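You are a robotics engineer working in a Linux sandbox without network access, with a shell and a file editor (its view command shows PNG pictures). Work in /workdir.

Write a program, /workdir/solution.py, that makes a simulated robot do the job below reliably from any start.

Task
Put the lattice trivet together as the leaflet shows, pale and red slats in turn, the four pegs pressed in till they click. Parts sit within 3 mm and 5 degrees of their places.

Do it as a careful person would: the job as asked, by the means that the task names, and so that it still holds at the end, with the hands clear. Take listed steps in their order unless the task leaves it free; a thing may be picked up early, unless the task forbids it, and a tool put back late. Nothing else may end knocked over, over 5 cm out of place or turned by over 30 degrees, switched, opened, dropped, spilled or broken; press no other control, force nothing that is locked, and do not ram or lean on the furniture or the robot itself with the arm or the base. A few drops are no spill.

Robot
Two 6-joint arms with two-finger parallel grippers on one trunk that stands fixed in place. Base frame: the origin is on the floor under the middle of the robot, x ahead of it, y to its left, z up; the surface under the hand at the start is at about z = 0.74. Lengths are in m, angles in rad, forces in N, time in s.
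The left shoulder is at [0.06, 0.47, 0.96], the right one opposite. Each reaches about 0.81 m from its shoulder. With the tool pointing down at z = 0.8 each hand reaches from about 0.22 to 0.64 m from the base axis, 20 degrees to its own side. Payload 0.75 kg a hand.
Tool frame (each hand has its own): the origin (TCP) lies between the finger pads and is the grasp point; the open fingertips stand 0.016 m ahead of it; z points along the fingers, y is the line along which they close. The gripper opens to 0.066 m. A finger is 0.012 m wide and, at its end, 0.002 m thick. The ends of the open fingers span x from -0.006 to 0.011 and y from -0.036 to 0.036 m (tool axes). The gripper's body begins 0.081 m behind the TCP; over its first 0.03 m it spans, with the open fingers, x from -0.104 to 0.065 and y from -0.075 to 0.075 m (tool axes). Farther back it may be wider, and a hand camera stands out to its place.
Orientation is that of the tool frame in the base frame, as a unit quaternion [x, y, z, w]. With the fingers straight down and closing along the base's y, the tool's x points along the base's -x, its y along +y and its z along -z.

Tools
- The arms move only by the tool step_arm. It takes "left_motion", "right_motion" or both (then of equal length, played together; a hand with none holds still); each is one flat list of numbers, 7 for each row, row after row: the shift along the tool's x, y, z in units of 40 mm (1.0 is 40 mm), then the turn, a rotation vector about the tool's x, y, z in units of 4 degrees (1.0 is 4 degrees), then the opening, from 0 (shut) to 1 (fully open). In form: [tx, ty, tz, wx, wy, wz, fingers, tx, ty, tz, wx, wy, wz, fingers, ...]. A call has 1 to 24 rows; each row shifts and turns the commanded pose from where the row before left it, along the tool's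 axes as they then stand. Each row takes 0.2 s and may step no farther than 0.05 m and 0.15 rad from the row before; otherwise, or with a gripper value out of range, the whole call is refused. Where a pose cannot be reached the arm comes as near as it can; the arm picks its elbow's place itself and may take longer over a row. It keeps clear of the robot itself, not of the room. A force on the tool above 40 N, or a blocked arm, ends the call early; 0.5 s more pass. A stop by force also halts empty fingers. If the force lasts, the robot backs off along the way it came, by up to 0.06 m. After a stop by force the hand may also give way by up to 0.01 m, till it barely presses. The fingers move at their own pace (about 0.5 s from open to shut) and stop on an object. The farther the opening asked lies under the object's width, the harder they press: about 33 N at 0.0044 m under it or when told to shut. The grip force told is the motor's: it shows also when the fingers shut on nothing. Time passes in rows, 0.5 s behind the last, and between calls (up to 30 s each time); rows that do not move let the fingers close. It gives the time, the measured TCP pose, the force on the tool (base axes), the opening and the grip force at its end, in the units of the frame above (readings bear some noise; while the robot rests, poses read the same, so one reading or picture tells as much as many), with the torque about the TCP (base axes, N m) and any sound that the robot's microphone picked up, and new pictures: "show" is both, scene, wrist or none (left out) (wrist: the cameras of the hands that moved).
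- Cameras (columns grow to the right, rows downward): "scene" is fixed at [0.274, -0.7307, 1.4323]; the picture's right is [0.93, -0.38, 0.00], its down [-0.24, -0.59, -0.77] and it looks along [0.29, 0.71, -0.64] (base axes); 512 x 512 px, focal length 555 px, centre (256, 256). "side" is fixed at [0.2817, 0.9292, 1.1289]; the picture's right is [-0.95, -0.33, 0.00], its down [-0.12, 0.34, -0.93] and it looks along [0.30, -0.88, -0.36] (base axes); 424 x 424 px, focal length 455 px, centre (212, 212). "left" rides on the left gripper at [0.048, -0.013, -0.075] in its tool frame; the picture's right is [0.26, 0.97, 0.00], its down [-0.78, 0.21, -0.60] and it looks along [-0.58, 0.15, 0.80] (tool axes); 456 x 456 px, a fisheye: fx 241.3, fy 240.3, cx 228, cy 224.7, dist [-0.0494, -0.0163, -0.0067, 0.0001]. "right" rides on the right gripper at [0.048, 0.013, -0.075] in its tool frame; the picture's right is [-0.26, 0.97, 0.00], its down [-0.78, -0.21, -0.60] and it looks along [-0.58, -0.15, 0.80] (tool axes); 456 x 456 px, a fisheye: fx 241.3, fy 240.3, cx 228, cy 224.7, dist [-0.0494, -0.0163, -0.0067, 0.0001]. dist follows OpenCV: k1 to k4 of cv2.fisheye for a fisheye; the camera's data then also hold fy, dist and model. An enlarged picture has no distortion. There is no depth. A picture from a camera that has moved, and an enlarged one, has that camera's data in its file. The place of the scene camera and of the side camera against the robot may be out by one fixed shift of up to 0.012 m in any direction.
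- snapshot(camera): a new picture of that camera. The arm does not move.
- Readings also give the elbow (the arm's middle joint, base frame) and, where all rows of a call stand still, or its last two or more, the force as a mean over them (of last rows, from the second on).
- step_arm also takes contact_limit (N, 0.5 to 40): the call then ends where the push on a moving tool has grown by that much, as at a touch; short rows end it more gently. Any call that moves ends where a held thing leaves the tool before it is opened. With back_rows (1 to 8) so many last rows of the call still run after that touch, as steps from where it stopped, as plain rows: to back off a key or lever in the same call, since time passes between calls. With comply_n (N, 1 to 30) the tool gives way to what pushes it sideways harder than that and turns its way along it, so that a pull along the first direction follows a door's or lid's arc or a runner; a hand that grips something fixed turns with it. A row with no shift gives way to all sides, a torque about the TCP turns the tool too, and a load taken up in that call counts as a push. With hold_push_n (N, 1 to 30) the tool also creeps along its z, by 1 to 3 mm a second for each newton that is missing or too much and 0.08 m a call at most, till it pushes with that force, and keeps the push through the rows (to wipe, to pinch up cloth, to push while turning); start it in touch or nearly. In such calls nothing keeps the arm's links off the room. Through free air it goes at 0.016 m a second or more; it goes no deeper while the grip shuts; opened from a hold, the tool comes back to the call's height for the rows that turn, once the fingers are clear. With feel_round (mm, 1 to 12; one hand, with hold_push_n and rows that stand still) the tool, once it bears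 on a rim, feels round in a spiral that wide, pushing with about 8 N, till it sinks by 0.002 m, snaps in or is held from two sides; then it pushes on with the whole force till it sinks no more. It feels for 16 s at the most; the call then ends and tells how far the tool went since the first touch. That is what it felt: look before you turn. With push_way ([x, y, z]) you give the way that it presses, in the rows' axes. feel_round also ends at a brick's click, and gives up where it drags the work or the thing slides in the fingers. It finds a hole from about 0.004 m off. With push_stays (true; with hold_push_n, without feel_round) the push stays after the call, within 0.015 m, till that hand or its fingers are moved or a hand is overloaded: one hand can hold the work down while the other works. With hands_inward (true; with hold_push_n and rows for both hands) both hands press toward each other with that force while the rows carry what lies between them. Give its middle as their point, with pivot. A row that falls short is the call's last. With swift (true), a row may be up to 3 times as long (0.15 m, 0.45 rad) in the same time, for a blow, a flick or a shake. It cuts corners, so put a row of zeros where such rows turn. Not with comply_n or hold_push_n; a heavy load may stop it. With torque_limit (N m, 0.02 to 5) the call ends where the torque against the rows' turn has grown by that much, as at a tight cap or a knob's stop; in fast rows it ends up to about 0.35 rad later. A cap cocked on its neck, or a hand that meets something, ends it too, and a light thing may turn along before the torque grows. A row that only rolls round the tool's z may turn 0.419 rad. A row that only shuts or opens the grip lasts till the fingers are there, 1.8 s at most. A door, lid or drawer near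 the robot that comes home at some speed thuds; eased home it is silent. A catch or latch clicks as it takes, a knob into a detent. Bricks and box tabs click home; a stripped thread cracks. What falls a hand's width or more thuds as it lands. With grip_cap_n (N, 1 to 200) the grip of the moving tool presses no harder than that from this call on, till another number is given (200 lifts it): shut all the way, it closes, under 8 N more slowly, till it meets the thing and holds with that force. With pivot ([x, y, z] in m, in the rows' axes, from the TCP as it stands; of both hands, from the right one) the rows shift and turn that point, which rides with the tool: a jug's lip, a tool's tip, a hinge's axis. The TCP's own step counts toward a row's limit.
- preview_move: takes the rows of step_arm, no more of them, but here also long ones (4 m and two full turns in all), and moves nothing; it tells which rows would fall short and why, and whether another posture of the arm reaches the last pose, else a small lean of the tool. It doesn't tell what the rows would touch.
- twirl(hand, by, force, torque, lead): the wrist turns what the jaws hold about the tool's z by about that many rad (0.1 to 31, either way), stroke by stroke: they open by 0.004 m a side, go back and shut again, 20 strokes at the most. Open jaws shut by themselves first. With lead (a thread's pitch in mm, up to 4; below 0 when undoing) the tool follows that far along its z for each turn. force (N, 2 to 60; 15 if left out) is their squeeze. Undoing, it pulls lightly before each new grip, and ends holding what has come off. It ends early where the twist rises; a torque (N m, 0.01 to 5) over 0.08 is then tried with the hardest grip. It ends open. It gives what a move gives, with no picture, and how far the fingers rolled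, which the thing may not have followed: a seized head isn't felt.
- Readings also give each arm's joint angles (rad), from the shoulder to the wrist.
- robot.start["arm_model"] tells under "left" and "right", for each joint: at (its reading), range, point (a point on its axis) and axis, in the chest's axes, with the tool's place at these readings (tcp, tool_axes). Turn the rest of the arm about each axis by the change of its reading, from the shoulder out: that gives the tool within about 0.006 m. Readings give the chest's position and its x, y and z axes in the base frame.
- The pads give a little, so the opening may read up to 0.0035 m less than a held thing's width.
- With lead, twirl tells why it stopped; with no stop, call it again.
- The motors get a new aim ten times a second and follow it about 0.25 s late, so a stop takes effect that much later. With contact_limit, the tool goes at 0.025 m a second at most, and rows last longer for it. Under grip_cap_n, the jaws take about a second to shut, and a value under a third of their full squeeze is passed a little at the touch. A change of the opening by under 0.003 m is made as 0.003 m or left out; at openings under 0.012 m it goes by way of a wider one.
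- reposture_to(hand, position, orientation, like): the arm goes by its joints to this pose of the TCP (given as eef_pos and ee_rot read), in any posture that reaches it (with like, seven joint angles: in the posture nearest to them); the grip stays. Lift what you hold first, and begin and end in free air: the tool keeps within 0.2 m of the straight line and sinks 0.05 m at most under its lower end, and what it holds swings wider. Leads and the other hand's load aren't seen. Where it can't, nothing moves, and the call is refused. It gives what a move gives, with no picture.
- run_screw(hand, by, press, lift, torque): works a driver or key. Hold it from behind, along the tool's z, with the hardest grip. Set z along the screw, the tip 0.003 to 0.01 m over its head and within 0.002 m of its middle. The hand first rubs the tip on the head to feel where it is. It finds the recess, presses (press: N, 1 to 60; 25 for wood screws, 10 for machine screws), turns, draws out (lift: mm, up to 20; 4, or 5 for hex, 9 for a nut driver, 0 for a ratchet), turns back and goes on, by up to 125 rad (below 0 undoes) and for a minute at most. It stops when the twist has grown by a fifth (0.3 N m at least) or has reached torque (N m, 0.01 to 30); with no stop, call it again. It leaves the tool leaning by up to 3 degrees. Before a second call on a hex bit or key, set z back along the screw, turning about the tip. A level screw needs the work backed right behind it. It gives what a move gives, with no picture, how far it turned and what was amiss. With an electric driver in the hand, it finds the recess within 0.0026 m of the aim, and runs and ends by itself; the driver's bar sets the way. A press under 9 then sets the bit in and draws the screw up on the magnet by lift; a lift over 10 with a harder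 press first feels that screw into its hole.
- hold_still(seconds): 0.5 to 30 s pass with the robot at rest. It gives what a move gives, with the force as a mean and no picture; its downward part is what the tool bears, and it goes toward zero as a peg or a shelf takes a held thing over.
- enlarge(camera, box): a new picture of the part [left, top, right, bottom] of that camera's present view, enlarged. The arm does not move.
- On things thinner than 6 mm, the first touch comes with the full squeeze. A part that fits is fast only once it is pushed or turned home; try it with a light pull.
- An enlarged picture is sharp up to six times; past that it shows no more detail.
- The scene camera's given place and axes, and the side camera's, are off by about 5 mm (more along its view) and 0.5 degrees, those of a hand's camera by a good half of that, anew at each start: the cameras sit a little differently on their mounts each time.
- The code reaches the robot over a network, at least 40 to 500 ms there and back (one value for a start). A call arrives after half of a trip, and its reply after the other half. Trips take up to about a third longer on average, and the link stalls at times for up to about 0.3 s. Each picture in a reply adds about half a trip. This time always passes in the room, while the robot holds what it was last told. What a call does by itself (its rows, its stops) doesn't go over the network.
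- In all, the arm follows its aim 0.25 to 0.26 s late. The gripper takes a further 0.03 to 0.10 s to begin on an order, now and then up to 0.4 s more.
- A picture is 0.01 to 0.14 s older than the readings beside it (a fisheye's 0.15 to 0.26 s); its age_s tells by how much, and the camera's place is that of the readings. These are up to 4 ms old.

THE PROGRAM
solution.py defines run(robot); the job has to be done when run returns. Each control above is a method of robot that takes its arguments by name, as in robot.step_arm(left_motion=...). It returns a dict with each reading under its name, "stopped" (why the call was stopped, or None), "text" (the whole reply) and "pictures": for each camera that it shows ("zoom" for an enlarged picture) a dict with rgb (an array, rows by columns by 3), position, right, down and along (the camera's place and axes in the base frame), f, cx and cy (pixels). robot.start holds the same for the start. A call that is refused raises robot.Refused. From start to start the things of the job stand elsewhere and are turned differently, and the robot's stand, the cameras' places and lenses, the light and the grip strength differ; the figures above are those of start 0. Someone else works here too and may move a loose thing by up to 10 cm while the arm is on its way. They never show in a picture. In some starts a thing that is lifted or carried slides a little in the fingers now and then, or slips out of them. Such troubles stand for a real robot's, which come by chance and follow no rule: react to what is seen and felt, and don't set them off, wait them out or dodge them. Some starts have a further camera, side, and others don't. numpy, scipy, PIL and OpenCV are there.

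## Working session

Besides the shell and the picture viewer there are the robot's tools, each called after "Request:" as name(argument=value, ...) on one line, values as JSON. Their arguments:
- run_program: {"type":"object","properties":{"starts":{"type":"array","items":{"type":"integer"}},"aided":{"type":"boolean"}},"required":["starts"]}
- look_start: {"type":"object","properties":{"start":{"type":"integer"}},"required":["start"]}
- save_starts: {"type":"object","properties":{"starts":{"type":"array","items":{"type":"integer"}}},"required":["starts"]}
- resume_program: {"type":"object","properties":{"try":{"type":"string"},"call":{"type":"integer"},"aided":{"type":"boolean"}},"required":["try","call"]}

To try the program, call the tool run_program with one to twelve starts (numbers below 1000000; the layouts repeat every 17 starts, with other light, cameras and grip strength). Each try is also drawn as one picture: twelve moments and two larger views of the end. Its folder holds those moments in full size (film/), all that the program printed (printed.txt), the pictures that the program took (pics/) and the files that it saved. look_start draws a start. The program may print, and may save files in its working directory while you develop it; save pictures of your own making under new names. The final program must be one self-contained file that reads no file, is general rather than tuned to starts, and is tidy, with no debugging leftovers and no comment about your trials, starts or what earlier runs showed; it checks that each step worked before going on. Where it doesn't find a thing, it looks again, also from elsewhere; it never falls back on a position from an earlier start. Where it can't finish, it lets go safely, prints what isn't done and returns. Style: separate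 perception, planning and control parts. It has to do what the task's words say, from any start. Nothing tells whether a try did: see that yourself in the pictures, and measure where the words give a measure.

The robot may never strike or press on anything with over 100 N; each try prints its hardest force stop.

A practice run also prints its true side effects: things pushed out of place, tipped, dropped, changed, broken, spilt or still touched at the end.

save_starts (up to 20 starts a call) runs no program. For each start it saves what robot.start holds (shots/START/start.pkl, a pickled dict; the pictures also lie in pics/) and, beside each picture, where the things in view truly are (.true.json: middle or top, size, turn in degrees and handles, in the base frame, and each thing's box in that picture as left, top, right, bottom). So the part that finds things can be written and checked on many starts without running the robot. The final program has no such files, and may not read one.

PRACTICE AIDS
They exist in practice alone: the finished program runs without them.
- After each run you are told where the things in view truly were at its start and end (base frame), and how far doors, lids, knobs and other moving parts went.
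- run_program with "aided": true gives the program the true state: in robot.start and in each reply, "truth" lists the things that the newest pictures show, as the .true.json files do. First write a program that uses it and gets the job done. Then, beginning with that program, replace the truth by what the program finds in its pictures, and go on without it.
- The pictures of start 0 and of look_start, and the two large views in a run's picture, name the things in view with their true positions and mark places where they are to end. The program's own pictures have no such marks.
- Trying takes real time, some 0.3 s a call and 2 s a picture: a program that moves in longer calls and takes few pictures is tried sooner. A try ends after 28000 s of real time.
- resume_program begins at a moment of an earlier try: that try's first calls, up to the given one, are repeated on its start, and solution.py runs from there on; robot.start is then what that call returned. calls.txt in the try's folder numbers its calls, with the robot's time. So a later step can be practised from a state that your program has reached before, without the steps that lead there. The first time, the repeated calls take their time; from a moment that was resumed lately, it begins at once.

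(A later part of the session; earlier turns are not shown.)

```bash
cd /workdir; cat src/p2_picture.py
```

```text
# =============================================================================
# Perception: pictures
# =============================================================================

def camera_pose(data):
    axes = np.array([data["right"], data["down"], data["along"]]).T
    return pose(Rotation.from_matrix(axes).as_matrix(), data["position"])


class Lens:
    """Maps between points in a camera's frame and its pixels."""

    def __init__(self, data):
        self.size = data["rgb"].shape[0]
        self.focal = np.array([data["f"], data.get("fy", data["f"])])
        self.centre = np.array([data["cx"], data["cy"]])
        self.distortion = np.r_[1, data["dist"]] if data.get("model") == "fisheye" else None

    def project(self, points):
        if self.distortion is None:
            scale = 1 / np.maximum(points[..., 2], 1e-4)
        else:
            radius = norm(points[..., :2]) + 1e-12
            angle = np.minimum(np.arctan2(radius, points[..., 2]), 1.3)
            scale = angle * np.polyval(self.distortion[::-1], angle ** 2) / radius
        return points[..., :2] * scale[..., None] * self.focal + self.centre

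    def open_pixels(self, mount, gap, margin):
        """The pixels that show more than the fingers and the rim of the lens."""
        mask = np.zeros((self.size, self.size), np.uint8)
        if self.distortion is None:
            mask[:] = 1
        else:
            cv2.circle(mask, tuple(int(c) for c in self.centre), int(0.97 * self.focal[0]), 1, -1)
            mask[int(self.centre[1] + 0.7 * self.focal[1]):] = 0
        heights = np.sort(np.r_[FINGER[:, 0], -0.005, -0.06])
        corners = apply(inverse(mount), finger_corners(gap, heights).reshape(-1, 3)).reshape(2, -1, 4, 3)
        for finger in corners:
            for a, b in zip(finger, finger[1:]):
                ends = np.vstack([a, b])
                pixels = self.project((ends[:, None] + ends[None]).reshape(-1, 3) / 2)
                cv2.fillConvexPoly(mask, cv2.convexHull(np.clip(pixels, -5000, 5000).astype(np.int32)), 0)
        mask[[0, -1]] = mask[:, [0, -1]] = 0
        return cv2.distanceTransform(mask, cv2.DIST_L2, 3) > margin


def sample(image, pixels, interpolation=cv2.INTER_LINEAR):
    """An image's values at pixel positions; zero outside of it."""
    count, width = pixels.size // 2, 256
    places = np.resize(np.float32(pixels - 0.5), (count // width + 1, width, 2))
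    return cv2.remap(image, places, None, interpolation).reshape(-1, *image.shape[2:])[:count].reshape(
        pixels.shape[:-1] + image.shape[2:])


# How much a pixel looks like each material, as weights of its log red, green and blue.
CUES = {
    "grey": (-1.0, 0.0, 1.0),
    "dark": (0.8, -1.9, 0.75),
    "red": (1.0, -1.6, 0.5),
    "pale": (-1.7, 1.0, 0.95),
    "brass": (0.3, 0.7, -1.3),
    "wood": (-0.3, 1.3, -1.0),
}


class Picture:
    """A hand camera's picture. Its pose follows the arm's latest calibration."""

    def __init__(self, arm, data, calibrated=True):
        self.arm, self.joints, self.lens = arm, arm.joints, Lens(data)
        self.data, self.rgb, self.offset = data, data["rgb"], pose()
        self.light = cv2.GaussianBlur((self.rgb.astype(np.float32) / 255) ** 2.2, (0, 0), 0.7)
        self.log = np.log(cv2.GaussianBlur(self.rgb.astype(np.float32), (0, 0), 0.7) + 12)
        margin = self.lens.focal[0] * (0.017 if calibrated else 0.06)
        self.usable = self.lens.open_pixels(arm.mount, arm.gap, margin).astype(np.uint8)
        self.cues = {material: cue_of(self.log, material) for material in CUES}

    @property
    def pose(self):
        return self.offset @ self.arm.kinematics.tool(self.joints) @ self.arm.mount

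    def align(self, seen, where):
        """Corrects the picture's pose so that a thing seen in it lies at a given pose."""
        self.offset = where @ inverse(seen.pose) @ self.offset

    def edginess(self):
        """How strong an edge runs near each pixel, for eight directions of its normal."""
        down, right = np.gradient(self.log, axis=(0, 1))
        maps = []
        for angle in np.arange(8) * np.pi / 8:
            slope = norm(right * np.float32(np.cos(angle)) + down * np.float32(np.sin(angle))) * self.usable
            slope = cv2.dilate(slope / (slope + 0.08), np.ones((3, 3)))
            maps.append(cv2.GaussianBlur(slope, (0, 0), 1) - 0.5 * cv2.GaussianBlur(slope, (0, 0), 6))
        return np.array(maps)

    def pixels(self, points):
        return self.lens.project(apply(inverse(self.pose), points))

    def shows(self, points, around=()):
        """Which points lie in the picture, and not behind these things."""
        seen, eye = sample(self.usable, self.pixels(points), cv2.INTER_NEAREST) > 0, self.pose[None, :3, 3]
        for thing in around:
            back, grown = inverse(thing.pose), thing.shape.boxes + np.array([[-4e-4], [4e-4]])
            seen &= first_hit(apply(back, eye)[0], apply(back, points), grown) > 1
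        return seen


# =============================================================================
# Perception: fitting a shape's edges
# =============================================================================

class EdgeSamples:
    """The edges of a shape that a picture should show, and where it does show them."""

    def __init__(self, picture, shape, where, around):
        self.picture, self.shape, self.material = picture, shape, shape.material
        self.to_camera = inverse(picture.pose) @ where
        self.eye = eye = inverse(self.to_camera)[:3, 3]
        edges = shape.edges_from(eye)
        facing = [((eye - edges[:, :3]) * edges[:, i:i + 3]).sum(1) >= 0 for i in (6, 9)]
        edges = edges[np.where(edges[:, 12] > 0, facing[0] | facing[1], facing[0] & facing[1])]
        edges = edges[first_hit(eye, edges[:, :3], shape.boxes + np.array([[3e-4], [-3e-4]])) > 1]
        self.whole_length = edges[:, 13].sum()
        seen = picture.shows(apply(where, edges[:, :3]), around)
        self.points, tangents, self.lengths = edges[seen, :3], edges[seen, 3:6], edges[seen, 13]
        self.spans = self.project(self.points[:, None] + np.outer(self.lengths, (-0.9, 0.9))[..., None] * tangents[:, None])
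        across = np.cross(tangents, unit(eye - self.points))
        self.lengths = self.lengths * norm(across)
        self.across = across = unit(across)
        self.pixels = self.project(self.points)
        along = unit(self.project(self.points + 1e-4 * tangents) - self.pixels)
        moved = (self.project(self.points + 1e-4 * across) - self.pixels) / 1e-4
        normals = moved - along * (moved * along).sum(1)[:, None]
        self.normals, self.scales = unit(normals), norm(normals)
        self.jacobian = np.c_[np.cross(self.points, across), across] * self.scales[:, None]
        sides = [shape.covers(eye, self.points + way * 8e-4 * across) for way in (1, -1)]
        self.polarity = sides[0].astype(int) - sides[1]

    def project(self, points):
        return self.picture.lens.project(apply(self.to_camera, points))

    def slope(self, lines):
        light = sample(self.picture.light, lines)
        return 0.4 * norm(np.gradient(light, axis=1) / (light.mean(1, keepdims=True) + 0.01))

    def search(self, width, by_material):
        """Offset and strength of the picture's edge near each sample."""
        step = max(0.5, width / 5)
        offsets = np.arange(-int(3 * width / step) - 3, int(3 * width / step) + 4) * step
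        lines = self.pixels[:, None] + offsets[None, :, None] * self.normals[:, None]
        if by_material:
            slope = np.gradient(sample(self.picture.cues[self.material], lines), axis=1)
            slope = np.maximum(slope * self.polarity[:, None], 0)
        else:
            slope = self.slope(lines)
        slope = slope / step * sample(self.picture.usable, lines, cv2.INTER_NEAREST)
        weights = (slope * np.exp(-0.25 * (offsets / width) ** 2)) ** 4
        return (weights @ offsets) / (weights.sum(1) + 1e-30), weights.max(1) ** 0.25

    def contrast(self):
        """How much more the shape's side of each sample looks like its material."""
        steps = np.array([-2.2, 2.2])[None, :, None] * self.normals[:, None]
        cue = sample(self.picture.cues[self.material], self.pixels[:, None] + steps)
        return (cue[:, 1] - cue[:, 0]) * self.polarity

    def purity(self):
        """How free the shape's side of each sample is of edges that aren't the shape's own."""
        inside = self.points[:, None] + np.outer(self.polarity, np.linspace(0, 0.009, 28))[..., None] * self.across[:, None]
        covered = self.shape.covers(self.eye, inside.reshape(-1, 3)).reshape(inside.shape[:2])
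        slope, weights = self.foreign_slope(inside)
        return 1 / (1 + ((slope * covered * (weights > 0)).max(1) / 0.06) ** 4 * (self.shape is not PEG))

    def foreign_slope(self, lines):
        """The picture's slope along lines on the shape, and its pixels per point away from the shape's own edges."""
        foreign, pixels = self.picture.usable.copy(), self.project(lines)
        cv2.polylines(foreign, np.round(self.spans - 0.5).astype(np.int32), False, 0, 5)
        steps = np.maximum(norm(np.gradient(pixels, axis=1)), 0.3)
        return self.slope(pixels) / steps, steps * sample(foreign, pixels, cv2.INTER_NEAREST)

    def directions(self):
        """Which of eight directions each sample's normal has, and weights that favour the rare ones."""
        directions = np.round(np.arctan2(*self.normals.T[::-1]) * 8 / np.pi).astype(int) % 8
        return directions, np.bincount(directions)[directions] ** -0.5


def agreement(edges, poses):
    """Where edge samples show at each of many poses near their own, and how strong an edge runs there."""
    picture, some = edges.picture, np.s_[::1 + len(edges.points) // 200]
    pixels = picture.lens.project(apply(inverse(picture.pose) @ poses, edges.points[some]))
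    columns, rows = np.moveaxis(np.clip(pixels, 0, picture.lens.size - 1).astype(int), -1, 0)
    return pixels, picture.edginess[edges.directions()[0][some], rows, columns], some


def likely_poses(picture, guess, poses, count, around=()):
    """Those of many poses near a guess whose edges agree best with a picture, and differ."""
    edges = EdgeSamples(picture, guess.shape, guess.pose, around)
    pixels, strengths, some = agreement(edges, poses)
    scores, chosen = strengths @ edges.directions()[1][some], []
    while len(chosen) < count and len(edges.points):
        best = np.argmax(scores)
        chosen.append(poses[best])
        scores[norm(pixels - pixels[best]).max(1) < 5] = -np.inf
    return chosen


def best_pose(pictures, guess, poses, around=()):
    """The one of many poses near a guess at which the most edge shows in all pictures, and how much."""
    scores = np.zeros(len(poses))
    for picture in pictures:
        edges = EdgeSamples(picture, guess.shape, guess.pose, around)
        _, strengths, some = agreement(edges, poses)
        scores += (strengths - 0.1) @ edges.lengths[some] * some.step
    return scores.max(), poses[np.argmax(scores)]


def widths_from(pixels):
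    """Ever narrower search widths for a first guess that may be this far off."""
    return list(np.geomspace(max(pixels, 2), 1.7, int(4 * np.log(max(pixels, 2) / 1.7)) + 2)) + [1.4, 1.2, 1.2]


def fit_edges(pictures, guess, pixels, spread, around=(), axes=np.eye(3), by_material=True):
    """Fits a thing to pictures; spread is the guess's doubt in turn and shift along axes."""
    shape, where = guess.shape, guess.pose
    into_axes = np.kron(np.eye(2), axes.T @ where[:3, :3]) / np.asarray(spread)[:, None]
    prior = into_axes.T @ into_axes
    for width in widths_from(pixels):
        information, pull = prior.copy(), prior @ twist_of(inverse(where) @ guess.pose)
        found = []
        for picture in pictures:
            edges = EdgeSamples(picture, shape, where, around)
            if len(edges.points) > 5:
                offsets, strengths = edges.search(width, by_material and width > 1.5)
                found.append((edges, offsets, np.minimum(strengths / 0.05, 1)))
        if not found:
            return Thing(shape, guess.pose, 0)
        jacobian = np.vstack([edges.jacobian for edges, _, _ in found])
        offsets, strengths = [np.concatenate([item[i] for item in found]) for i in (1, 2)]
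        step = np.zeros(6)
        for robustness in (1.5, 0.6, 0.35):
            misses = offsets - jacobian @ step
            weighted = jacobian.T * strengths / (1 + (misses / (robustness * width)) ** 2) / (0.8 * width) ** 2
            step = np.linalg.solve(information + weighted @ jacobian, pull + weighted @ offsets)
        where = where @ nudge(step)
    matches = strengths * np.exp(-(misses / 0.8) ** 2)
    lengths = np.concatenate([edges.lengths for edges, _, _ in found])
    outline = np.concatenate([edges.polarity != 0 for edges, _, _ in found]) * lengths
    contrast = np.concatenate([np.clip(edges.contrast() / 0.12, 0, 1) for edges, _, _ in found])
    thing = Thing(shape, where, outline @ (np.sqrt(matches) * contrast) / (outline.sum() + 1e-9))
    thing.evidence = lengths @ (matches - 0.35)
    weights = np.concatenate([edges.directions()[1] for edges, _, _ in found])
    thing.match = weights @ (matches * np.concatenate([edges.purity() for edges, _, _ in found])) / weights.sum()
    thing.seen = max(edges.lengths.sum() / edges.whole_length for edges, _, _ in found)
    thing.information = weighted @ jacobian
    return thing


# =============================================================================
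# Perception: finding things on the table
# =============================================================================

FAIR_MATCH, SURE_MATCH = 0.42, 0.5
LEVEL_SPREAD = (1e-4, 1e-4, 0.02, 0.004, 0.004, 1e-5)
MAP_CORNER, MAP_CELL, MAP_SHAPE = np.array([0.10, -0.70]), 0.002, (400, 700)


def map_points(heights):
    rows, columns = np.indices(MAP_SHAPE) * MAP_CELL
    return np.dstack([rows + MAP_CORNER[0], columns + MAP_CORNER[1], np.broadcast_to(heights, MAP_SHAPE)])


def from_above(pictures, heights):
    """The pictures' log colours at these heights over the map, less their median, and where they hold."""
    points, total, count = map_points(heights), 0, 0
    for picture in pictures:
        pixels, steepness = picture.pixels(points), unit(picture.pose[:3, 3] - points)[..., 2]
        weights = sample(picture.usable, pixels, cv2.INTER_NEAREST) * np.maximum(steepness - 0.45, 0) ** 2
        colours = sample(picture.log, pixels)
        if weights.any():
            colours -= np.median(colours[weights > 0][::9], 0)
        total, count = total + colours * weights[..., None], count + weights
    return np.float32(total / (count[..., None] + 1e-9)), np.float32(count > 0.005)


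def cue_of(colours, material):
    return colours @ np.float32(CUES[material])


def stencil(rectangles, border, yaw, reach):
    """Kernels for an outline of rectangles (middle x, half length, half width): its rim, and its border on each side."""
    rows, columns = (np.indices((2 * reach + 1,) * 2) - reach) * MAP_CELL
    local = np.dstack([rows, columns]) @ turn(yaw * Z)[:2, :2]
    inside = np.array([np.subtract(halves, np.abs(local - (x, 0))) for x, *halves in rectangles])
    core, whole, grown = [np.clip((inside + more * border) / MAP_CELL + 0.5, 0, 1).prod(-1).max(0) for more in (-2, 0, 1)]
    kernels = [whole - core, (grown - whole) * (local[..., 1] > 0), (grown - whole) * (local[..., 1] < 0)]
    return [np.float32(kernel / kernel.sum()) for kernel in kernels]


def peaks(scores, least, count, apart):
    """The cells of the best scores that lie apart from each other."""
    best = (scores > least) & (scores == cv2.dilate(scores, np.ones((2 * int(apart / MAP_CELL) + 1,) * 2)))
    return sorted(map(tuple, np.argwhere(best)), key=lambda cell: -scores[cell])[:count]


def find_outline(cue, holds, outlines, border, yaws, least, count, apart):
    """Places (x, y, yaw) where one of some outlines, each made of rectangles, stands out from its border on the map."""
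    reach = int(max(np.hypot(abs(x) + a + border, b + border) for x, a, b in np.vstack(outlines)) / MAP_CELL) + 1
    rows, columns = np.nonzero(holds)
    if not len(rows):
        return []
    window = np.s_[rows.min():rows.max() + 1, columns.min():columns.max() + 1]
    layers = np.dstack([cue * holds, holds])[window]
    scores = []
    for rectangles, yaw in itertools.product(outlines, yaws):
        totals = np.array([cv2.filter2D(layers, -1, kernel, borderType=cv2.BORDER_CONSTANT)
                           for kernel in stencil(rectangles, border, yaw, reach)])
        (rim, left, right), shares = totals[..., 0] / np.maximum(totals[..., 1], 0.05), totals[..., 1]
        beside = (left * shares[1] + right * shares[2]) / np.maximum(shares[1] + shares[2], 0.05)
        uneven = 0.4 * np.abs(left - right) * np.minimum(shares[1], shares[2])
        scores.append((rim - beside - uneven) * np.clip(1.4 * np.minimum(shares[0], shares[1:].mean(0)) - 0.3, 0, 1))
    corner = MAP_CORNER + np.array([rows.min(), columns.min()]) * MAP_CELL
    return [(*(corner + np.array(cell) * MAP_CELL), yaws[np.argmax([score[cell] for score in scores]) % len(yaws)])
            for cell in peaks(np.max(scores, 0), least, count, apart)]


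def find_frame(picture, heading, steps):
    """The frame with the parts of these steps, anywhere in one picture and the way round nearer to heading; or None."""
    yaws, reds = heading + np.arange(-15, 15) * 6 * DEG, [STEPS[step][1] for step in steps if STEPS[step][0] is RED_SLAT]
    colours, holds = from_above([picture], TABLE + 0.012)
    places = find_outline(cue_of(colours, "grey"), holds, [[(0, *FRAME.INNER)]], 0.016, yaws, 0.03, 3, 0.04)
    if reds:
        colours, holds = from_above([picture], TABLE + 0.032)
        stripes = [(place[0, 3], *RED_SLAT.size[1::-1] / 2) for place in reds]
        places = find_outline(cue_of(colours, "red"), holds, [stripes], 0.012, yaws, 0.03, 3, 0.02) + places
    found = []
    for x, y, yaw in places:
        frame = Thing(FRAME, flat_pose(x, y, TABLE + FRAME_HEIGHT, yaw))
        for pixels in (14, 4):
            if steps:
                frame = track_trivet(picture, frame.pose, steps)
            else:
                frame = fit_edges([picture], frame, pixels, (0.06,) * 3 + (0.02,) * 3)
        if frame.seen > 0.3 and (frame.match > SURE_MATCH if steps else frame.score > 0.6):
            found.append(frame)
            if frame.match > 0.6:
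                break
    return max(found, key=lambda frame: frame.evidence, default=None)


def plainness(pictures, part, around):
    """How free a bar's faces are of edges that cross them, as notches do where the part's pose has none."""
    shape, crossed, total = part.shape, 0, 1e-9
    (half, side, top), shares = shape.bounds[1], np.linspace(-0.6, 0.6, 4)
    ring = [(0, way * side, share * top) for way in (-1, 1) for share in shares]
    ring += [(0, share * side, way * top) for way in (-1, 1) for share in shares]
    lines = np.array(ring)[:, None] + np.outer(np.arange(2 * MM - half, half - 2 * MM, MM), X)
    points = lines.reshape(-1, 3)
    for picture in pictures * (shape is not PEG):
        edges = EdgeSamples(picture, shape, part.pose, around)
        seen = np.abs(first_hit(edges.eye, points, shape.boxes) - 1) < 1e-3
        seen[seen] = picture.shows(apply(part.pose, points[seen]), around)
        slope, weights = edges.foreign_slope(lines)
        weights = weights * seen.reshape(weights.shape)
        crossed, total = crossed + (weights * slope ** 4 / (slope ** 4 + 0.07 ** 4)).sum(), total + weights.sum()
    return np.exp(-3 * max(crossed / total - 0.02, 0))


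def fit_resting(picture, guess, around):
    """Fits a thing that is taken to rest as the guess does; a fit close by is preferred."""
    tilt = 0.04 if guess.shape is PEG else 0.01
    fits = [fit_edges([picture], guess, pixels, (tilt, tilt, 0.15, reach, reach, 0.0015), around)
            for pixels, reach in ((4, 0.003), (8, 0.006), (20, 0.015))]
    for part in fits:
        part.score *= plainness([picture], part, around)
    return max(fits, key=lambda part: merit(part) * part.seen * (1 - 10 * norm(part.position - guess.position)))


def fit_seated(pictures, shape, place, around):
    """Fits a part that should lie in a place, but may stand proud of it; an end bar may have slid."""
    pitch = 0.009 / shape.size[0] * (shape is not PEG)
    starts = [place @ shift(rise * Z) @ spin(Y, way * pitch) for rise, way in ((0, 0), (0.0045, 1), (0.0045, -1), (0.009, 0))]
    if shape is END_BAR and pictures:
        x, y, yaw = combinations(*[np.arange(-5, 6) * 0.0015] * 2, np.arange(-7, 8) * 0.012)
        starts += likely_poses(pictures[-1], Thing(shape, place), place @ flat_pose(x, y, 0, yaw), 2, around)
    fits = [fit_edges(pictures, Thing(shape, start), 4, (0.02,) * 3 + (0.003,) * 3, around, by_material=False)
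            for start in starts]
    return max(fits, key=lambda fit: fit.match + 0.05 * (fit is fits[0]))


def is_seated(part, place):
    """Whether a part is seen to lie in a place; an end bar may lie a little aside, as its pegs draw it in."""
    leeway = np.array([0.008, 0.008, 0.0045]) if part.shape is END_BAR else 0.0045
    return part.match > FAIR_MATCH and norm((part.points - apply(place, part.shape.points)) / leeway).max() < 1


HELD_SPREAD = (0.015, 0.1, 0.015, 0.004, 0.0005, 0.003)


def fit_held(pictures, guess, around=()):
    """Fits a thing that lies flat between the pads of the first picture's hand, and may have slid."""
    tool, grid = pictures[0].arm.tool, np.arange(-5, 6) * 0.0016
    x, z, pitch = combinations(grid, grid[1:-1], np.arange(-14, 15) * (0.06 if guess.shape is PEG else 0.016))
    pad = tool @ shift(FINGERTIP - 0.006 * Z)
    poses = pad @ flat_pose(x, 0, z, 0) @ spin(Y, pitch) @ inverse(pad) @ guess.pose
    fits = [fit_edges(pictures, Thing(guess.shape, where), 2.5, HELD_SPREAD, around, tool[:3, :3], False)
            for where in [guess.pose] + likely_poses(pictures[-1], guess, poses, 4, around)]
    return max(fits, key=lambda fit: fit.match + 0.05 * (fit is fits[0]))


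def fit_held_closely(close_up, guesses):
    """Refines guesses of a held thing in an enlarged picture."""
    axes = close_up.arm.tool[:3, :3]
    fits = [fit_edges([close_up], guess, pixels, HELD_SPREAD, (), axes, False) for guess in guesses for pixels in (4, 9)]
    return max(fits, key=lambda fit: fit.match)


def find_hole(picture, guess, around):
    """Where an end bar's hole shows in the plane of the bar's top: a rim of steep shading in a plain face."""
    offsets = np.stack(combinations(*[np.arange(-100, 101) * 0.2 * MM] * 2, [0]), 1)
    points, distances = guess + offsets.reshape(201, 201, 3), norm(offsets).reshape(201, 201)
    shown = np.float32(picture.shows(guess + offsets, around).reshape(201, 201))
    slope = np.hypot(*np.gradient(cv2.GaussianBlur(sample(picture.log, picture.pixels(points)).mean(2), (0, 0), 1)))
    steep = slope ** 2 / (slope ** 2 + max(0.018, 2 * np.median(slope)) ** 2)
    rings = [np.float32(np.abs(distances[60:-60, 60:-60] - HOLE_RIM - more * MM) < 0.75 * MM) for more in (-0.45, 1.05)]
    rim, face = [cv2.filter2D(steep * shown, -1, ring) / np.maximum(cv2.filter2D(shown, -1, ring), 0.6 * ring.sum())
                 for ring in rings]
    scores = (rim - face) * (distances < 0.012)
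    note('hole', scores.max(), offsets[np.argmax(scores)] * 1000)
    return guess + offsets[np.argmax(scores)] if scores.max() > 0.22 else None


def find_peg_over_hole(close_ups, peg, hole, hand):
    """The pose of a held peg against a hole, from enlarged pictures that show both; or None."""
    views, weight, pull = {}, 0.02 * np.eye(3), np.zeros(3)
    for picture in close_ups:
        sight = hole - picture.pose[:3, 3]
        pixels = picture.lens.focal[0] / norm(sight) * MM
        fits = [fit_edges([picture], peg, doubt * pixels, (0.03,) * 3 + (0.002,) * 3, [hand], by_material=doubt > 2)
                for doubt in (1.5, 4)]
        seen = max(fits, key=lambda fit: fit.match)
        found = find_hole(picture, hole, [seen, hand])
        note('over', picture.arm.side, [round(float(f.match), 2) for f in fits], seen.seen, (tip_of(seen.pose) - tip_of(peg.pose)) * 1000, picture=picture, things=[seen])
        if found is not None and seen.match > 0.4:
            across = np.eye(3) - np.outer(unit(sight), unit(sight))
            weight, pull = weight + across, pull + across @ (tip_of(seen.pose) - tip_of(peg.pose) + hole - found)
            views[picture] = tip_of(seen.pose)
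    if not views:
        return None
    guess = Thing(PEG, shift(np.linalg.solve(weight, pull)) @ peg.pose)
    for picture, tip in views.items():
        picture.offset = shift(tip_of(guess.pose) - tip)
    return fit_edges(views, guess, 4, (0.03,) * 3 + (0.001,) * 3, [hand], by_material=False).pose


def track_trivet(picture, where, steps, around=()):
    """Fits the frame, with the parts of these steps in it, near where it was."""
    guess, grid = Thing(assembly(tuple(sorted(steps))), where), np.arange(-6, 7) * 0.002
    x, y, yaw = combinations(grid, grid, np.arange(-4, 5) * 0.014)
    spread = (0.004, 0.004, 0.02, 0.003, 0.003, 0.0015)
    fits = [fit_edges([picture], Thing(guess.shape, start), 3, spread, around, by_material=False)
            for start in likely_poses(picture, guess, where @ flat_pose(x, y, 0, yaw), 2, around)]
    return max(fits, key=lambda fit: fit.match, default=guess)
```

```bash
cd /workdir; cat src/p2x_find.py
```

```text
# =============================================================================
# Perception: what else stands on the table
# =============================================================================

BOARD = block("board", 0.33, 0.24, BOARD_THICKNESS)
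HOLDER = block("peg holder", 0.220, 0.026, 0.028, (-0.09, -0.03, 0.03, 0.09))
HOLDER_OFFSET = 0.098
LEAFLET = Shape("leaflet", "grey", [[[0, -0.23, 0], [0.12, 0.23, 0.30]]])
LEAFLET_LEAN = 27 * DEG
CLOTH_LAYERS = ((0.008, 0.03), (0.03, 0.06), (0.055, 0.09))


def disc(diameter):
    return cv2.getStructuringElement(cv2.MORPH_ELLIPSE, (int(diameter / MAP_CELL) | 1,) * 2)


def blobs(mask, narrowest):
    """The outlines, in cells, of those patches of a mask that are this wide."""
    mask = cv2.morphologyEx(np.uint8(mask), cv2.MORPH_OPEN, disc(narrowest))
    return cv2.findContours(mask, cv2.RETR_EXTERNAL, cv2.CHAIN_APPROX_NONE)[0]


def square(middle, half):
    return middle + half * box_points([[-1, -1, 0], [1, 1, 0]], 0.5)


def footprints(things, margin=0.0):
    """The cells of the map that things cover, or come this near to."""
    mask = np.zeros(MAP_SHAPE, np.uint8)
    for thing in things:
        cells = (thing.points[:, 1::-1] - MAP_CORNER[::-1]) / MAP_CELL
        cv2.fillConvexPoly(mask, cv2.convexHull(np.round(cells).astype(np.int32)), 1)
    return cv2.dilate(mask, disc(2 * margin)) > 0


def best_views(pictures, points, count=3):
    """The pictures that show points most fully and from nearest by."""
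    merits = [picture.shows(points).mean() ** 2 / norm(picture.pose[:3, 3] - points.mean(0)) ** 2 for picture in pictures]
    return [pictures[i] for i in np.argsort(merits)[::-1][:count] if merits[i] > 0.2 * max(merits)]


def find_table(colours, holds):
    """The cells of the map that belong to the table."""
    bare = (np.ptp(colours, axis=2) < 0.16) & (colours.mean(2) > -0.8) & (holds > 0)
    outline = cv2.convexHull(max(blobs(bare, 0.02), key=cv2.contourArea))
    return cv2.fillConvexPoly(np.zeros(MAP_SHAPE, np.uint8), outline, 1) > 0


def find_cloths(colours, holds):
    """Wide patches of strong colour, as heaps that rise towards their middle and reach into what is unseen."""
    vivid = cv2.morphologyEx(np.uint8((colours[..., 0] - colours[..., 1:].min(2) > 0.28) & (holds > 0)),
                             cv2.MORPH_CLOSE, disc(0.03))
    cloths = []
    for outline in blobs(vivid, 0.036):
        if cv2.contourArea(outline) * MAP_CELL ** 2 > 0.004:
            patch = cv2.fillPoly(np.zeros(MAP_SHAPE, np.uint8), [outline], 1)
            patch |= cv2.dilate(patch, disc(0.06)) & np.uint8(~colours.any(2))
            cv2.fillConvexPoly(patch, cv2.convexHull(cv2.findNonZero(patch)), 1)
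            inward, boxes = cv2.distanceTransform(patch, cv2.DIST_L2, 5) * MAP_CELL, []
            for inset, height in CLOTH_LAYERS:
                spots = MAP_CORNER + np.argwhere(inward > inset) * MAP_CELL
                strips = np.array_split(spots, 5) if len(spots) > 50 else []
                boxes += [[[*strip.min(0), 0], [*strip.max(0), height]] for strip in strips]
            cloths.append(Thing(Shape("cloth", "cloth", boxes), shift(TABLE * Z)))
    return cloths


def find_leaflet(colours, holds, boards):
    """The leaflet beyond the boards, from the white band along its foot."""
    middle, points = np.mean([board.position for board in boards], 0), map_points(TABLE)
    beyond = (points[..., 0] > middle[0] + 0.11) & (np.abs(points[..., 1] - middle[1]) < 0.235)
    cue, yaws = np.clip(cue_of(colours, "grey"), 0, 0.25), np.arange(84, 97, 2) * DEG
    feet = find_outline(cue, holds * beyond, [[(0, 0.21, 0.015)]], 0.02, yaws, 0.0, 1, 0.1)
    return [Thing(LEAFLET, flat_pose(x, middle[1], TABLE, yaw - np.pi / 2) @ shift(-0.02 * X) @ spin(Y, LEAFLET_LEAN))
            for x, _, yaw in feet]


def find_boards(pictures):
    colours, holds = from_above(pictures, TABLE + 0.008)
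    cue, yaws = np.clip(cue_of(colours, "wood"), -0.03, 0.12), np.arange(-30, 31, 1.5) * DEG
    x, y, yaw = combinations(np.arange(-10, 11) * 0.003, np.arange(-10, 11) * 0.003, np.arange(-3, 4) * 0.012)
    slips, boards = flat_pose(x, y, 0, yaw), []
    for x, y, yaw in find_outline(cue, holds, [[(0, *BOARD.size[:2] / 2)]], 0.008, yaws, 0.02, 2, 0.2):
        guess = Thing(BOARD, flat_pose(x, y, TABLE, yaw))
        views = best_views(pictures, guess.points, 4)
        start = Thing(BOARD, best_pose(views, guess, guess.pose @ slips)[1])
        boards.append(fit_edges(views, start, 4, LEVEL_SPREAD, by_material=False))
    return boards


def find_holder(pictures, boards):
    """The peg holder along the outer side of one of the boards."""
    x, y, yaw = combinations(np.arange(-16, 17) * 0.002, np.arange(-4, 5) * 0.002, np.arange(-2, 3) * 0.015)
    fits = []
    for board in boards:
        guess = Thing(HOLDER, board.pose @ shift([0, np.sign(board.position[1]) * HOLDER_OFFSET, BOARD_THICKNESS]))
        views = best_views(pictures, guess.points)
        fits += [fit_edges(views, Thing(HOLDER, start), 2, LEVEL_SPREAD, by_material=False)
                 for start in likely_poses(views[0], guess, guess.pose @ flat_pose(x, y, 0, yaw), 3)]
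    return max(fits, key=lambda fit: fit.match)


def find_fixtures(pictures):
    """The table's cells, and what stands on it apart from the trivet's parts: both boards first, then the holder."""
    boards, (colours, holds) = find_boards(pictures), from_above(pictures, TABLE + 0.008)
    if len(boards) < 2 or boards[0].position[1] * boards[1].position[1] > 0:
        raise Trouble("the boards with the parts are not in sight")
    stock = boards + [find_holder(pictures, boards)]
    beside = holds * (ground(map_points(TABLE), stock) == TABLE)
    return find_table(colours, holds), stock + find_leaflet(colours, holds, boards) + find_cloths(colours, beside)


def board_match(pictures, board):
    """How well pictures bear out that a board lies where it did."""
    return max((fit_edges([picture], board, 6, (1e-4, 1e-4, 0.01, 0.003, 0.003, 0.001), by_material=False).match
                for picture in best_views(pictures, board.points, 4)), default=0)


def follow_boards(pictures, scene):
    """Notes where boards lie that are better seen in another place; tells whether any are."""
    boards, moved = scene.fixtures[:2], False
    for found in find_boards(pictures):
        board = min(boards, key=lambda board: norm(found.position - board.position))
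        if norm(found.points - board.points).max() > 0.01 and board_match(pictures, found) > board_match(pictures, board) + 0.1:
            board.pose, moved = found.pose, True
    if moved:
        scene.fixtures[2] = find_holder(pictures, boards)
    return moved


# =============================================================================
# Perception: the loose parts
# =============================================================================

# The least and the greatest redness, yellowness and brightness of each part against the table.
TINTS = {RUNNER: [(-0.2, -0.4, -3), (0.27, 0.3, -0.25)], END_BAR: [(-0.3, -0.5, -1), (0.25, 0.0, 0.7)],
         PALE_SLAT: [(-0.4, -0.18, -0.2), (0.04, 0.16, 2)], RED_SLAT: [(0.28, -0.4, -3), (2, 0.4, 0.2)],
         PEG: [(-0.2, 0.2, -3), (0.4, 2, 2)]}


def colours_at(picture, points):
    return sample(picture.log, picture.pixels(points))[picture.shows(points)]


def table_colour(pictures, frame):
    """The log colour that a camera gives the lit table around the frame."""
    ring = apply(frame.pose, box_points([[-0.17, -0.11, -0.025], [0.17, 0.11, -0.025]], 0.01))
    ring = ring[box_distance(apply(inverse(frame.pose), ring), FRAME.bounds) > 0.015]
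    colours = np.vstack([colours_at(picture, ring) for picture in pictures])
    return np.median(colours[colours[:, 1] >= np.median(colours[:, 1])], 0)


def colour_match(pictures, part):
    """How well a part has its own colour, from 0 to 1."""
    core = apply(part.pose, np.outer(np.linspace(-0.4, 0.4, 9) * part.shape.size[0], X))
    colours = np.vstack([colours_at(picture, core) - picture.arm.table_colour for picture in pictures])
    red, green, blue = np.median(colours, 0) if len(colours) else np.zeros(3)
    tint = np.array([red - green, green - blue, (red + green + blue) / 3])
    return np.exp(-(max(box_distance(tint, np.array(TINTS[part.shape])), 0) / 0.07) ** 2)


def laid_down(shape, where, face, supports):
    """How a bar comes to rest at a level place when it is rolled by so many quarter turns."""
    along = np.linspace(-0.49, 0.49, 24) * shape.size[0]
    height, width = shape.size[2 - face % 2], shape.size[1 + face % 2]
    heights = ground(apply(where, along[:, None, None] * X + np.outer([-0.2, 0.2], width * Y)), supports).max(1)
    near, far = combinations(np.arange(12), np.arange(12, 24))
    slopes = (heights[far] - heights[near]) / (along[far] - along[near])
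    middles = heights[near] - slopes * along[near]
    best = np.argmax(middles - 1e-5 * np.abs(slopes))
    return (flat_pose(*where[:2, 3], middles[best], yaw_of(where)) @ spin(Y, -np.arctan(slopes[best]))
            @ shift(height / 2 * Z) @ spin(X, face * np.pi / 2))


def peg_laid_down(spot, heading, supports):
    """How a peg lies with its head at a spot and its shaft pointing back from a heading."""
    where = flat_pose(*spot[:2], 0, heading)
    head, tip = ground(apply(where, np.outer([-0.003, -0.029], X)), supports)
    tilt = PEG_LYING + np.clip((tip - head) / 0.027, -0.6, 0.6)
    return shift((head + 0.009 * np.sin(tilt) + PEG.HEAD / 2 * np.abs(np.cos(tilt))) * Z) @ where @ spin(Y, tilt)


def fit_loose(pictures, guess, around):
    """Fits a part whose rest is only roughly known."""
    tilt, yaw = (0.1, 0.2) if guess.shape is PEG else (0.03, 0.06)
    part = fit_edges(pictures, guess, 5, (tilt, tilt, yaw, 0.006, 0.006, 0.003), around)
    part.score *= colour_match(pictures, part) * plainness(pictures, part, around)
    return part


def peg_at(pictures, spot, supports, around):
    """The peg whose head lies near a spot, whichever way it points; on the holder it mostly stands."""
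    height = ground(spot[None], supports)[0]
    on_holder = ground(square(spot, 0.004), [thing for thing in supports if thing.shape is HOLDER]).max()
    upright = flat_pose(*spot[:2], max(height, on_holder) + PEG.HEAD / 2, 0) @ spin(Y, np.pi * (on_holder == TABLE))
    views = best_views(pictures, square(upright[:3, 3], 0.02))
    slips = flat_pose(*combinations(*[np.arange(-4, 5) * 0.002] * 2), 0, 0)
    rests = [upright] + [peg_laid_down(spot, heading, supports) for heading in np.arange(24) * 15 * DEG]
    starts = [best_pose(views, Thing(PEG, rest), slips @ rest, around) for rest in rests]
    starts = [start for _, start in starts[:1] + sorted(starts[1:], key=lambda start: -start[0])[:3]]
    fits = [fit_loose(views, Thing(PEG, start), around) for start in starts]
    for fit, start in zip(fits, starts):
        fit.score *= np.exp(-(max(abs(fit.position[2] - start[2, 3]) - 0.004, 0) / 0.006) ** 2)
        if fit is not fits[0] and fit.position[2] > TABLE + 0.04:
            fit.score *= 0.7
    return max(fits, key=lambda fit: merit(fit) * max(fit.evidence, MM) ** 0.3)


def find_pegs(pictures, cue, holds, supports, around, count):
    cue, spots = np.clip(cue, 0, 0.8), []
    for outline, yaws in (([(0, 0.008, 0.008)], [0]), ([(0, 0.006, 0.009), (-0.018, 0.012, 0.004)], np.arange(24) * 15 * DEG)):
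        for x, y, _ in find_outline(cue, holds, [outline], 0.006, yaws, 0.12, count + 3, 0.012):
            if all(norm(spot - (x, y, 0)) > 0.005 for spot in spots):
                spots.append(np.array([x, y, 0]))
    return [peg_at(pictures, spot, supports, around) for spot in spots]


def find_bars(shape, pictures, cue, holds, supports, around, count):
    """Bars that stand or lie; the frame, which is full of their likes, gets few of the tries."""
    half = shape.size[0] / 2
    outlines = [[(0, half, width)] for width in {RUNNER: [0.008], END_BAR: [0.013]}.get(shape, [0.008, 0.013])]
    yaws = np.linspace(0, np.pi, int(300 * half), endpoint=False)
    along, across, twist = combinations(np.arange(-8, 9) * 0.002, np.arange(-5, 6) * 0.002, np.arange(-3, 4) * 0.003)
    slips = flat_pose(along, across, 0, twist / half)
    found, tries = [], {False: count + 6, True: 4}
    for x, y, yaw in find_outline(np.clip(cue, -0.15, 0.4), holds, outlines, 0.012, yaws, 0.02, 50, 0.016):
        level, fits = flat_pose(x, y, 0, yaw), []
        sure = [part for part in found if merit(part) > 0.5]
        on_frame = any(distance_from(thing, np.array([x, y, TABLE])) < 0.005 for thing in supports if thing.shape is FRAME)
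        if len(sure) >= count or not tries[on_frame]:
            continue
        if any((np.abs(apply(inverse(level), part.position[None])[0, :2]) < (half, 0.012)).all() for part in sure):
            continue
        for face in range(2 if shape is END_BAR else 4):
            guess = Thing(shape, laid_down(shape, level, face, supports))
            views = best_views(pictures, guess.points)
            fits += [fit_loose(views, Thing(shape, start), around) for start in
                     likely_poses(views[0], guess, level @ slips @ inverse(level) @ guess.pose, 2, around)]
        found = distinct(sorted(found + sorted(fits, key=merit)[-1:], key=merit, reverse=True))
        tries[on_frame] -= 1
    return found


def merit(part):
    return part.score * part.match


def credit(part, scene):
    """How likely a find is real; parts seldom stray far from the boards, pegs from their holder."""
    homes = [thing for thing in scene.fixtures if thing.shape is (HOLDER if part.shape is PEG else BOARD)]
    away = min(distance_from(home, part.position) for home in homes)
    return (merit(part) + 0.2 * part.match) * (1 - 0.4 * np.clip(away / 0.15 - 1, 0, 1))


def overlaps(part, other):
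    """Whether two finds take up much the same room."""
    inside = box_distance(apply(inverse(other.pose), part.points), other.shape.bounds) < 0.003
    return inside.mean() > 0.3


def distinct(parts, others=()):
    """Those of the parts that overlap neither an earlier one nor the others."""
    kept = []
    for part in parts:
        if not any(overlaps(part, other) for other in [*others, *kept]):
            kept.append(part)
    return kept


def is_sure(part, close):
    """Whether a find can be relied on; a close look asks less of its colours."""
    return merit(part) > (0.27 if part.shape is PEG else 0.28 if close and part.match > SURE_MATCH else 0.42)


def find_parts(pictures, scene, shapes, region=True):
    """The parts of these shapes that are missing from the scene, as far as they show in a region of the map.

    Gives those that are sure, and hunches that would need a closer look.
    """
    around, points = scene.things(), map_points(TABLE)
    clutter = [thing for thing in around if thing.shape is LEAFLET or thing.shape.material == "cloth"]
    supports = [thing for thing in around if thing not in clutter + scene.loose]
    boards = np.float32(ground(points, [thing for thing in supports if thing.shape is BOARD]))
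    heights = np.maximum(ground(points, supports), cv2.blur(cv2.dilate(boards, disc(0.06)), (25, 25)))
    colours, holds = from_above(pictures, heights + 0.010)
    holds *= ~footprints(clutter + [TRUNK], 0.012) & region
    found, hunches = [], []
    for shape in shapes:
        count = scene.missing(shape)
        cue, free = cue_of(colours, shape.material), holds * ~footprints(scene.loose + found, 0.003)
        finder = find_pegs if shape is PEG else functools.partial(find_bars, shape)
        parts = finder(pictures, cue, free, supports, around + found, count) if count else []
        parts = distinct(sorted(parts, key=lambda part: -credit(part, scene)), found + scene.parts())
        found += [part for part in parts if is_sure(part, region is not True)][:count]
        hunches += parts
    return found, [hunch for hunch in hunches if distinct([hunch], found)]
```

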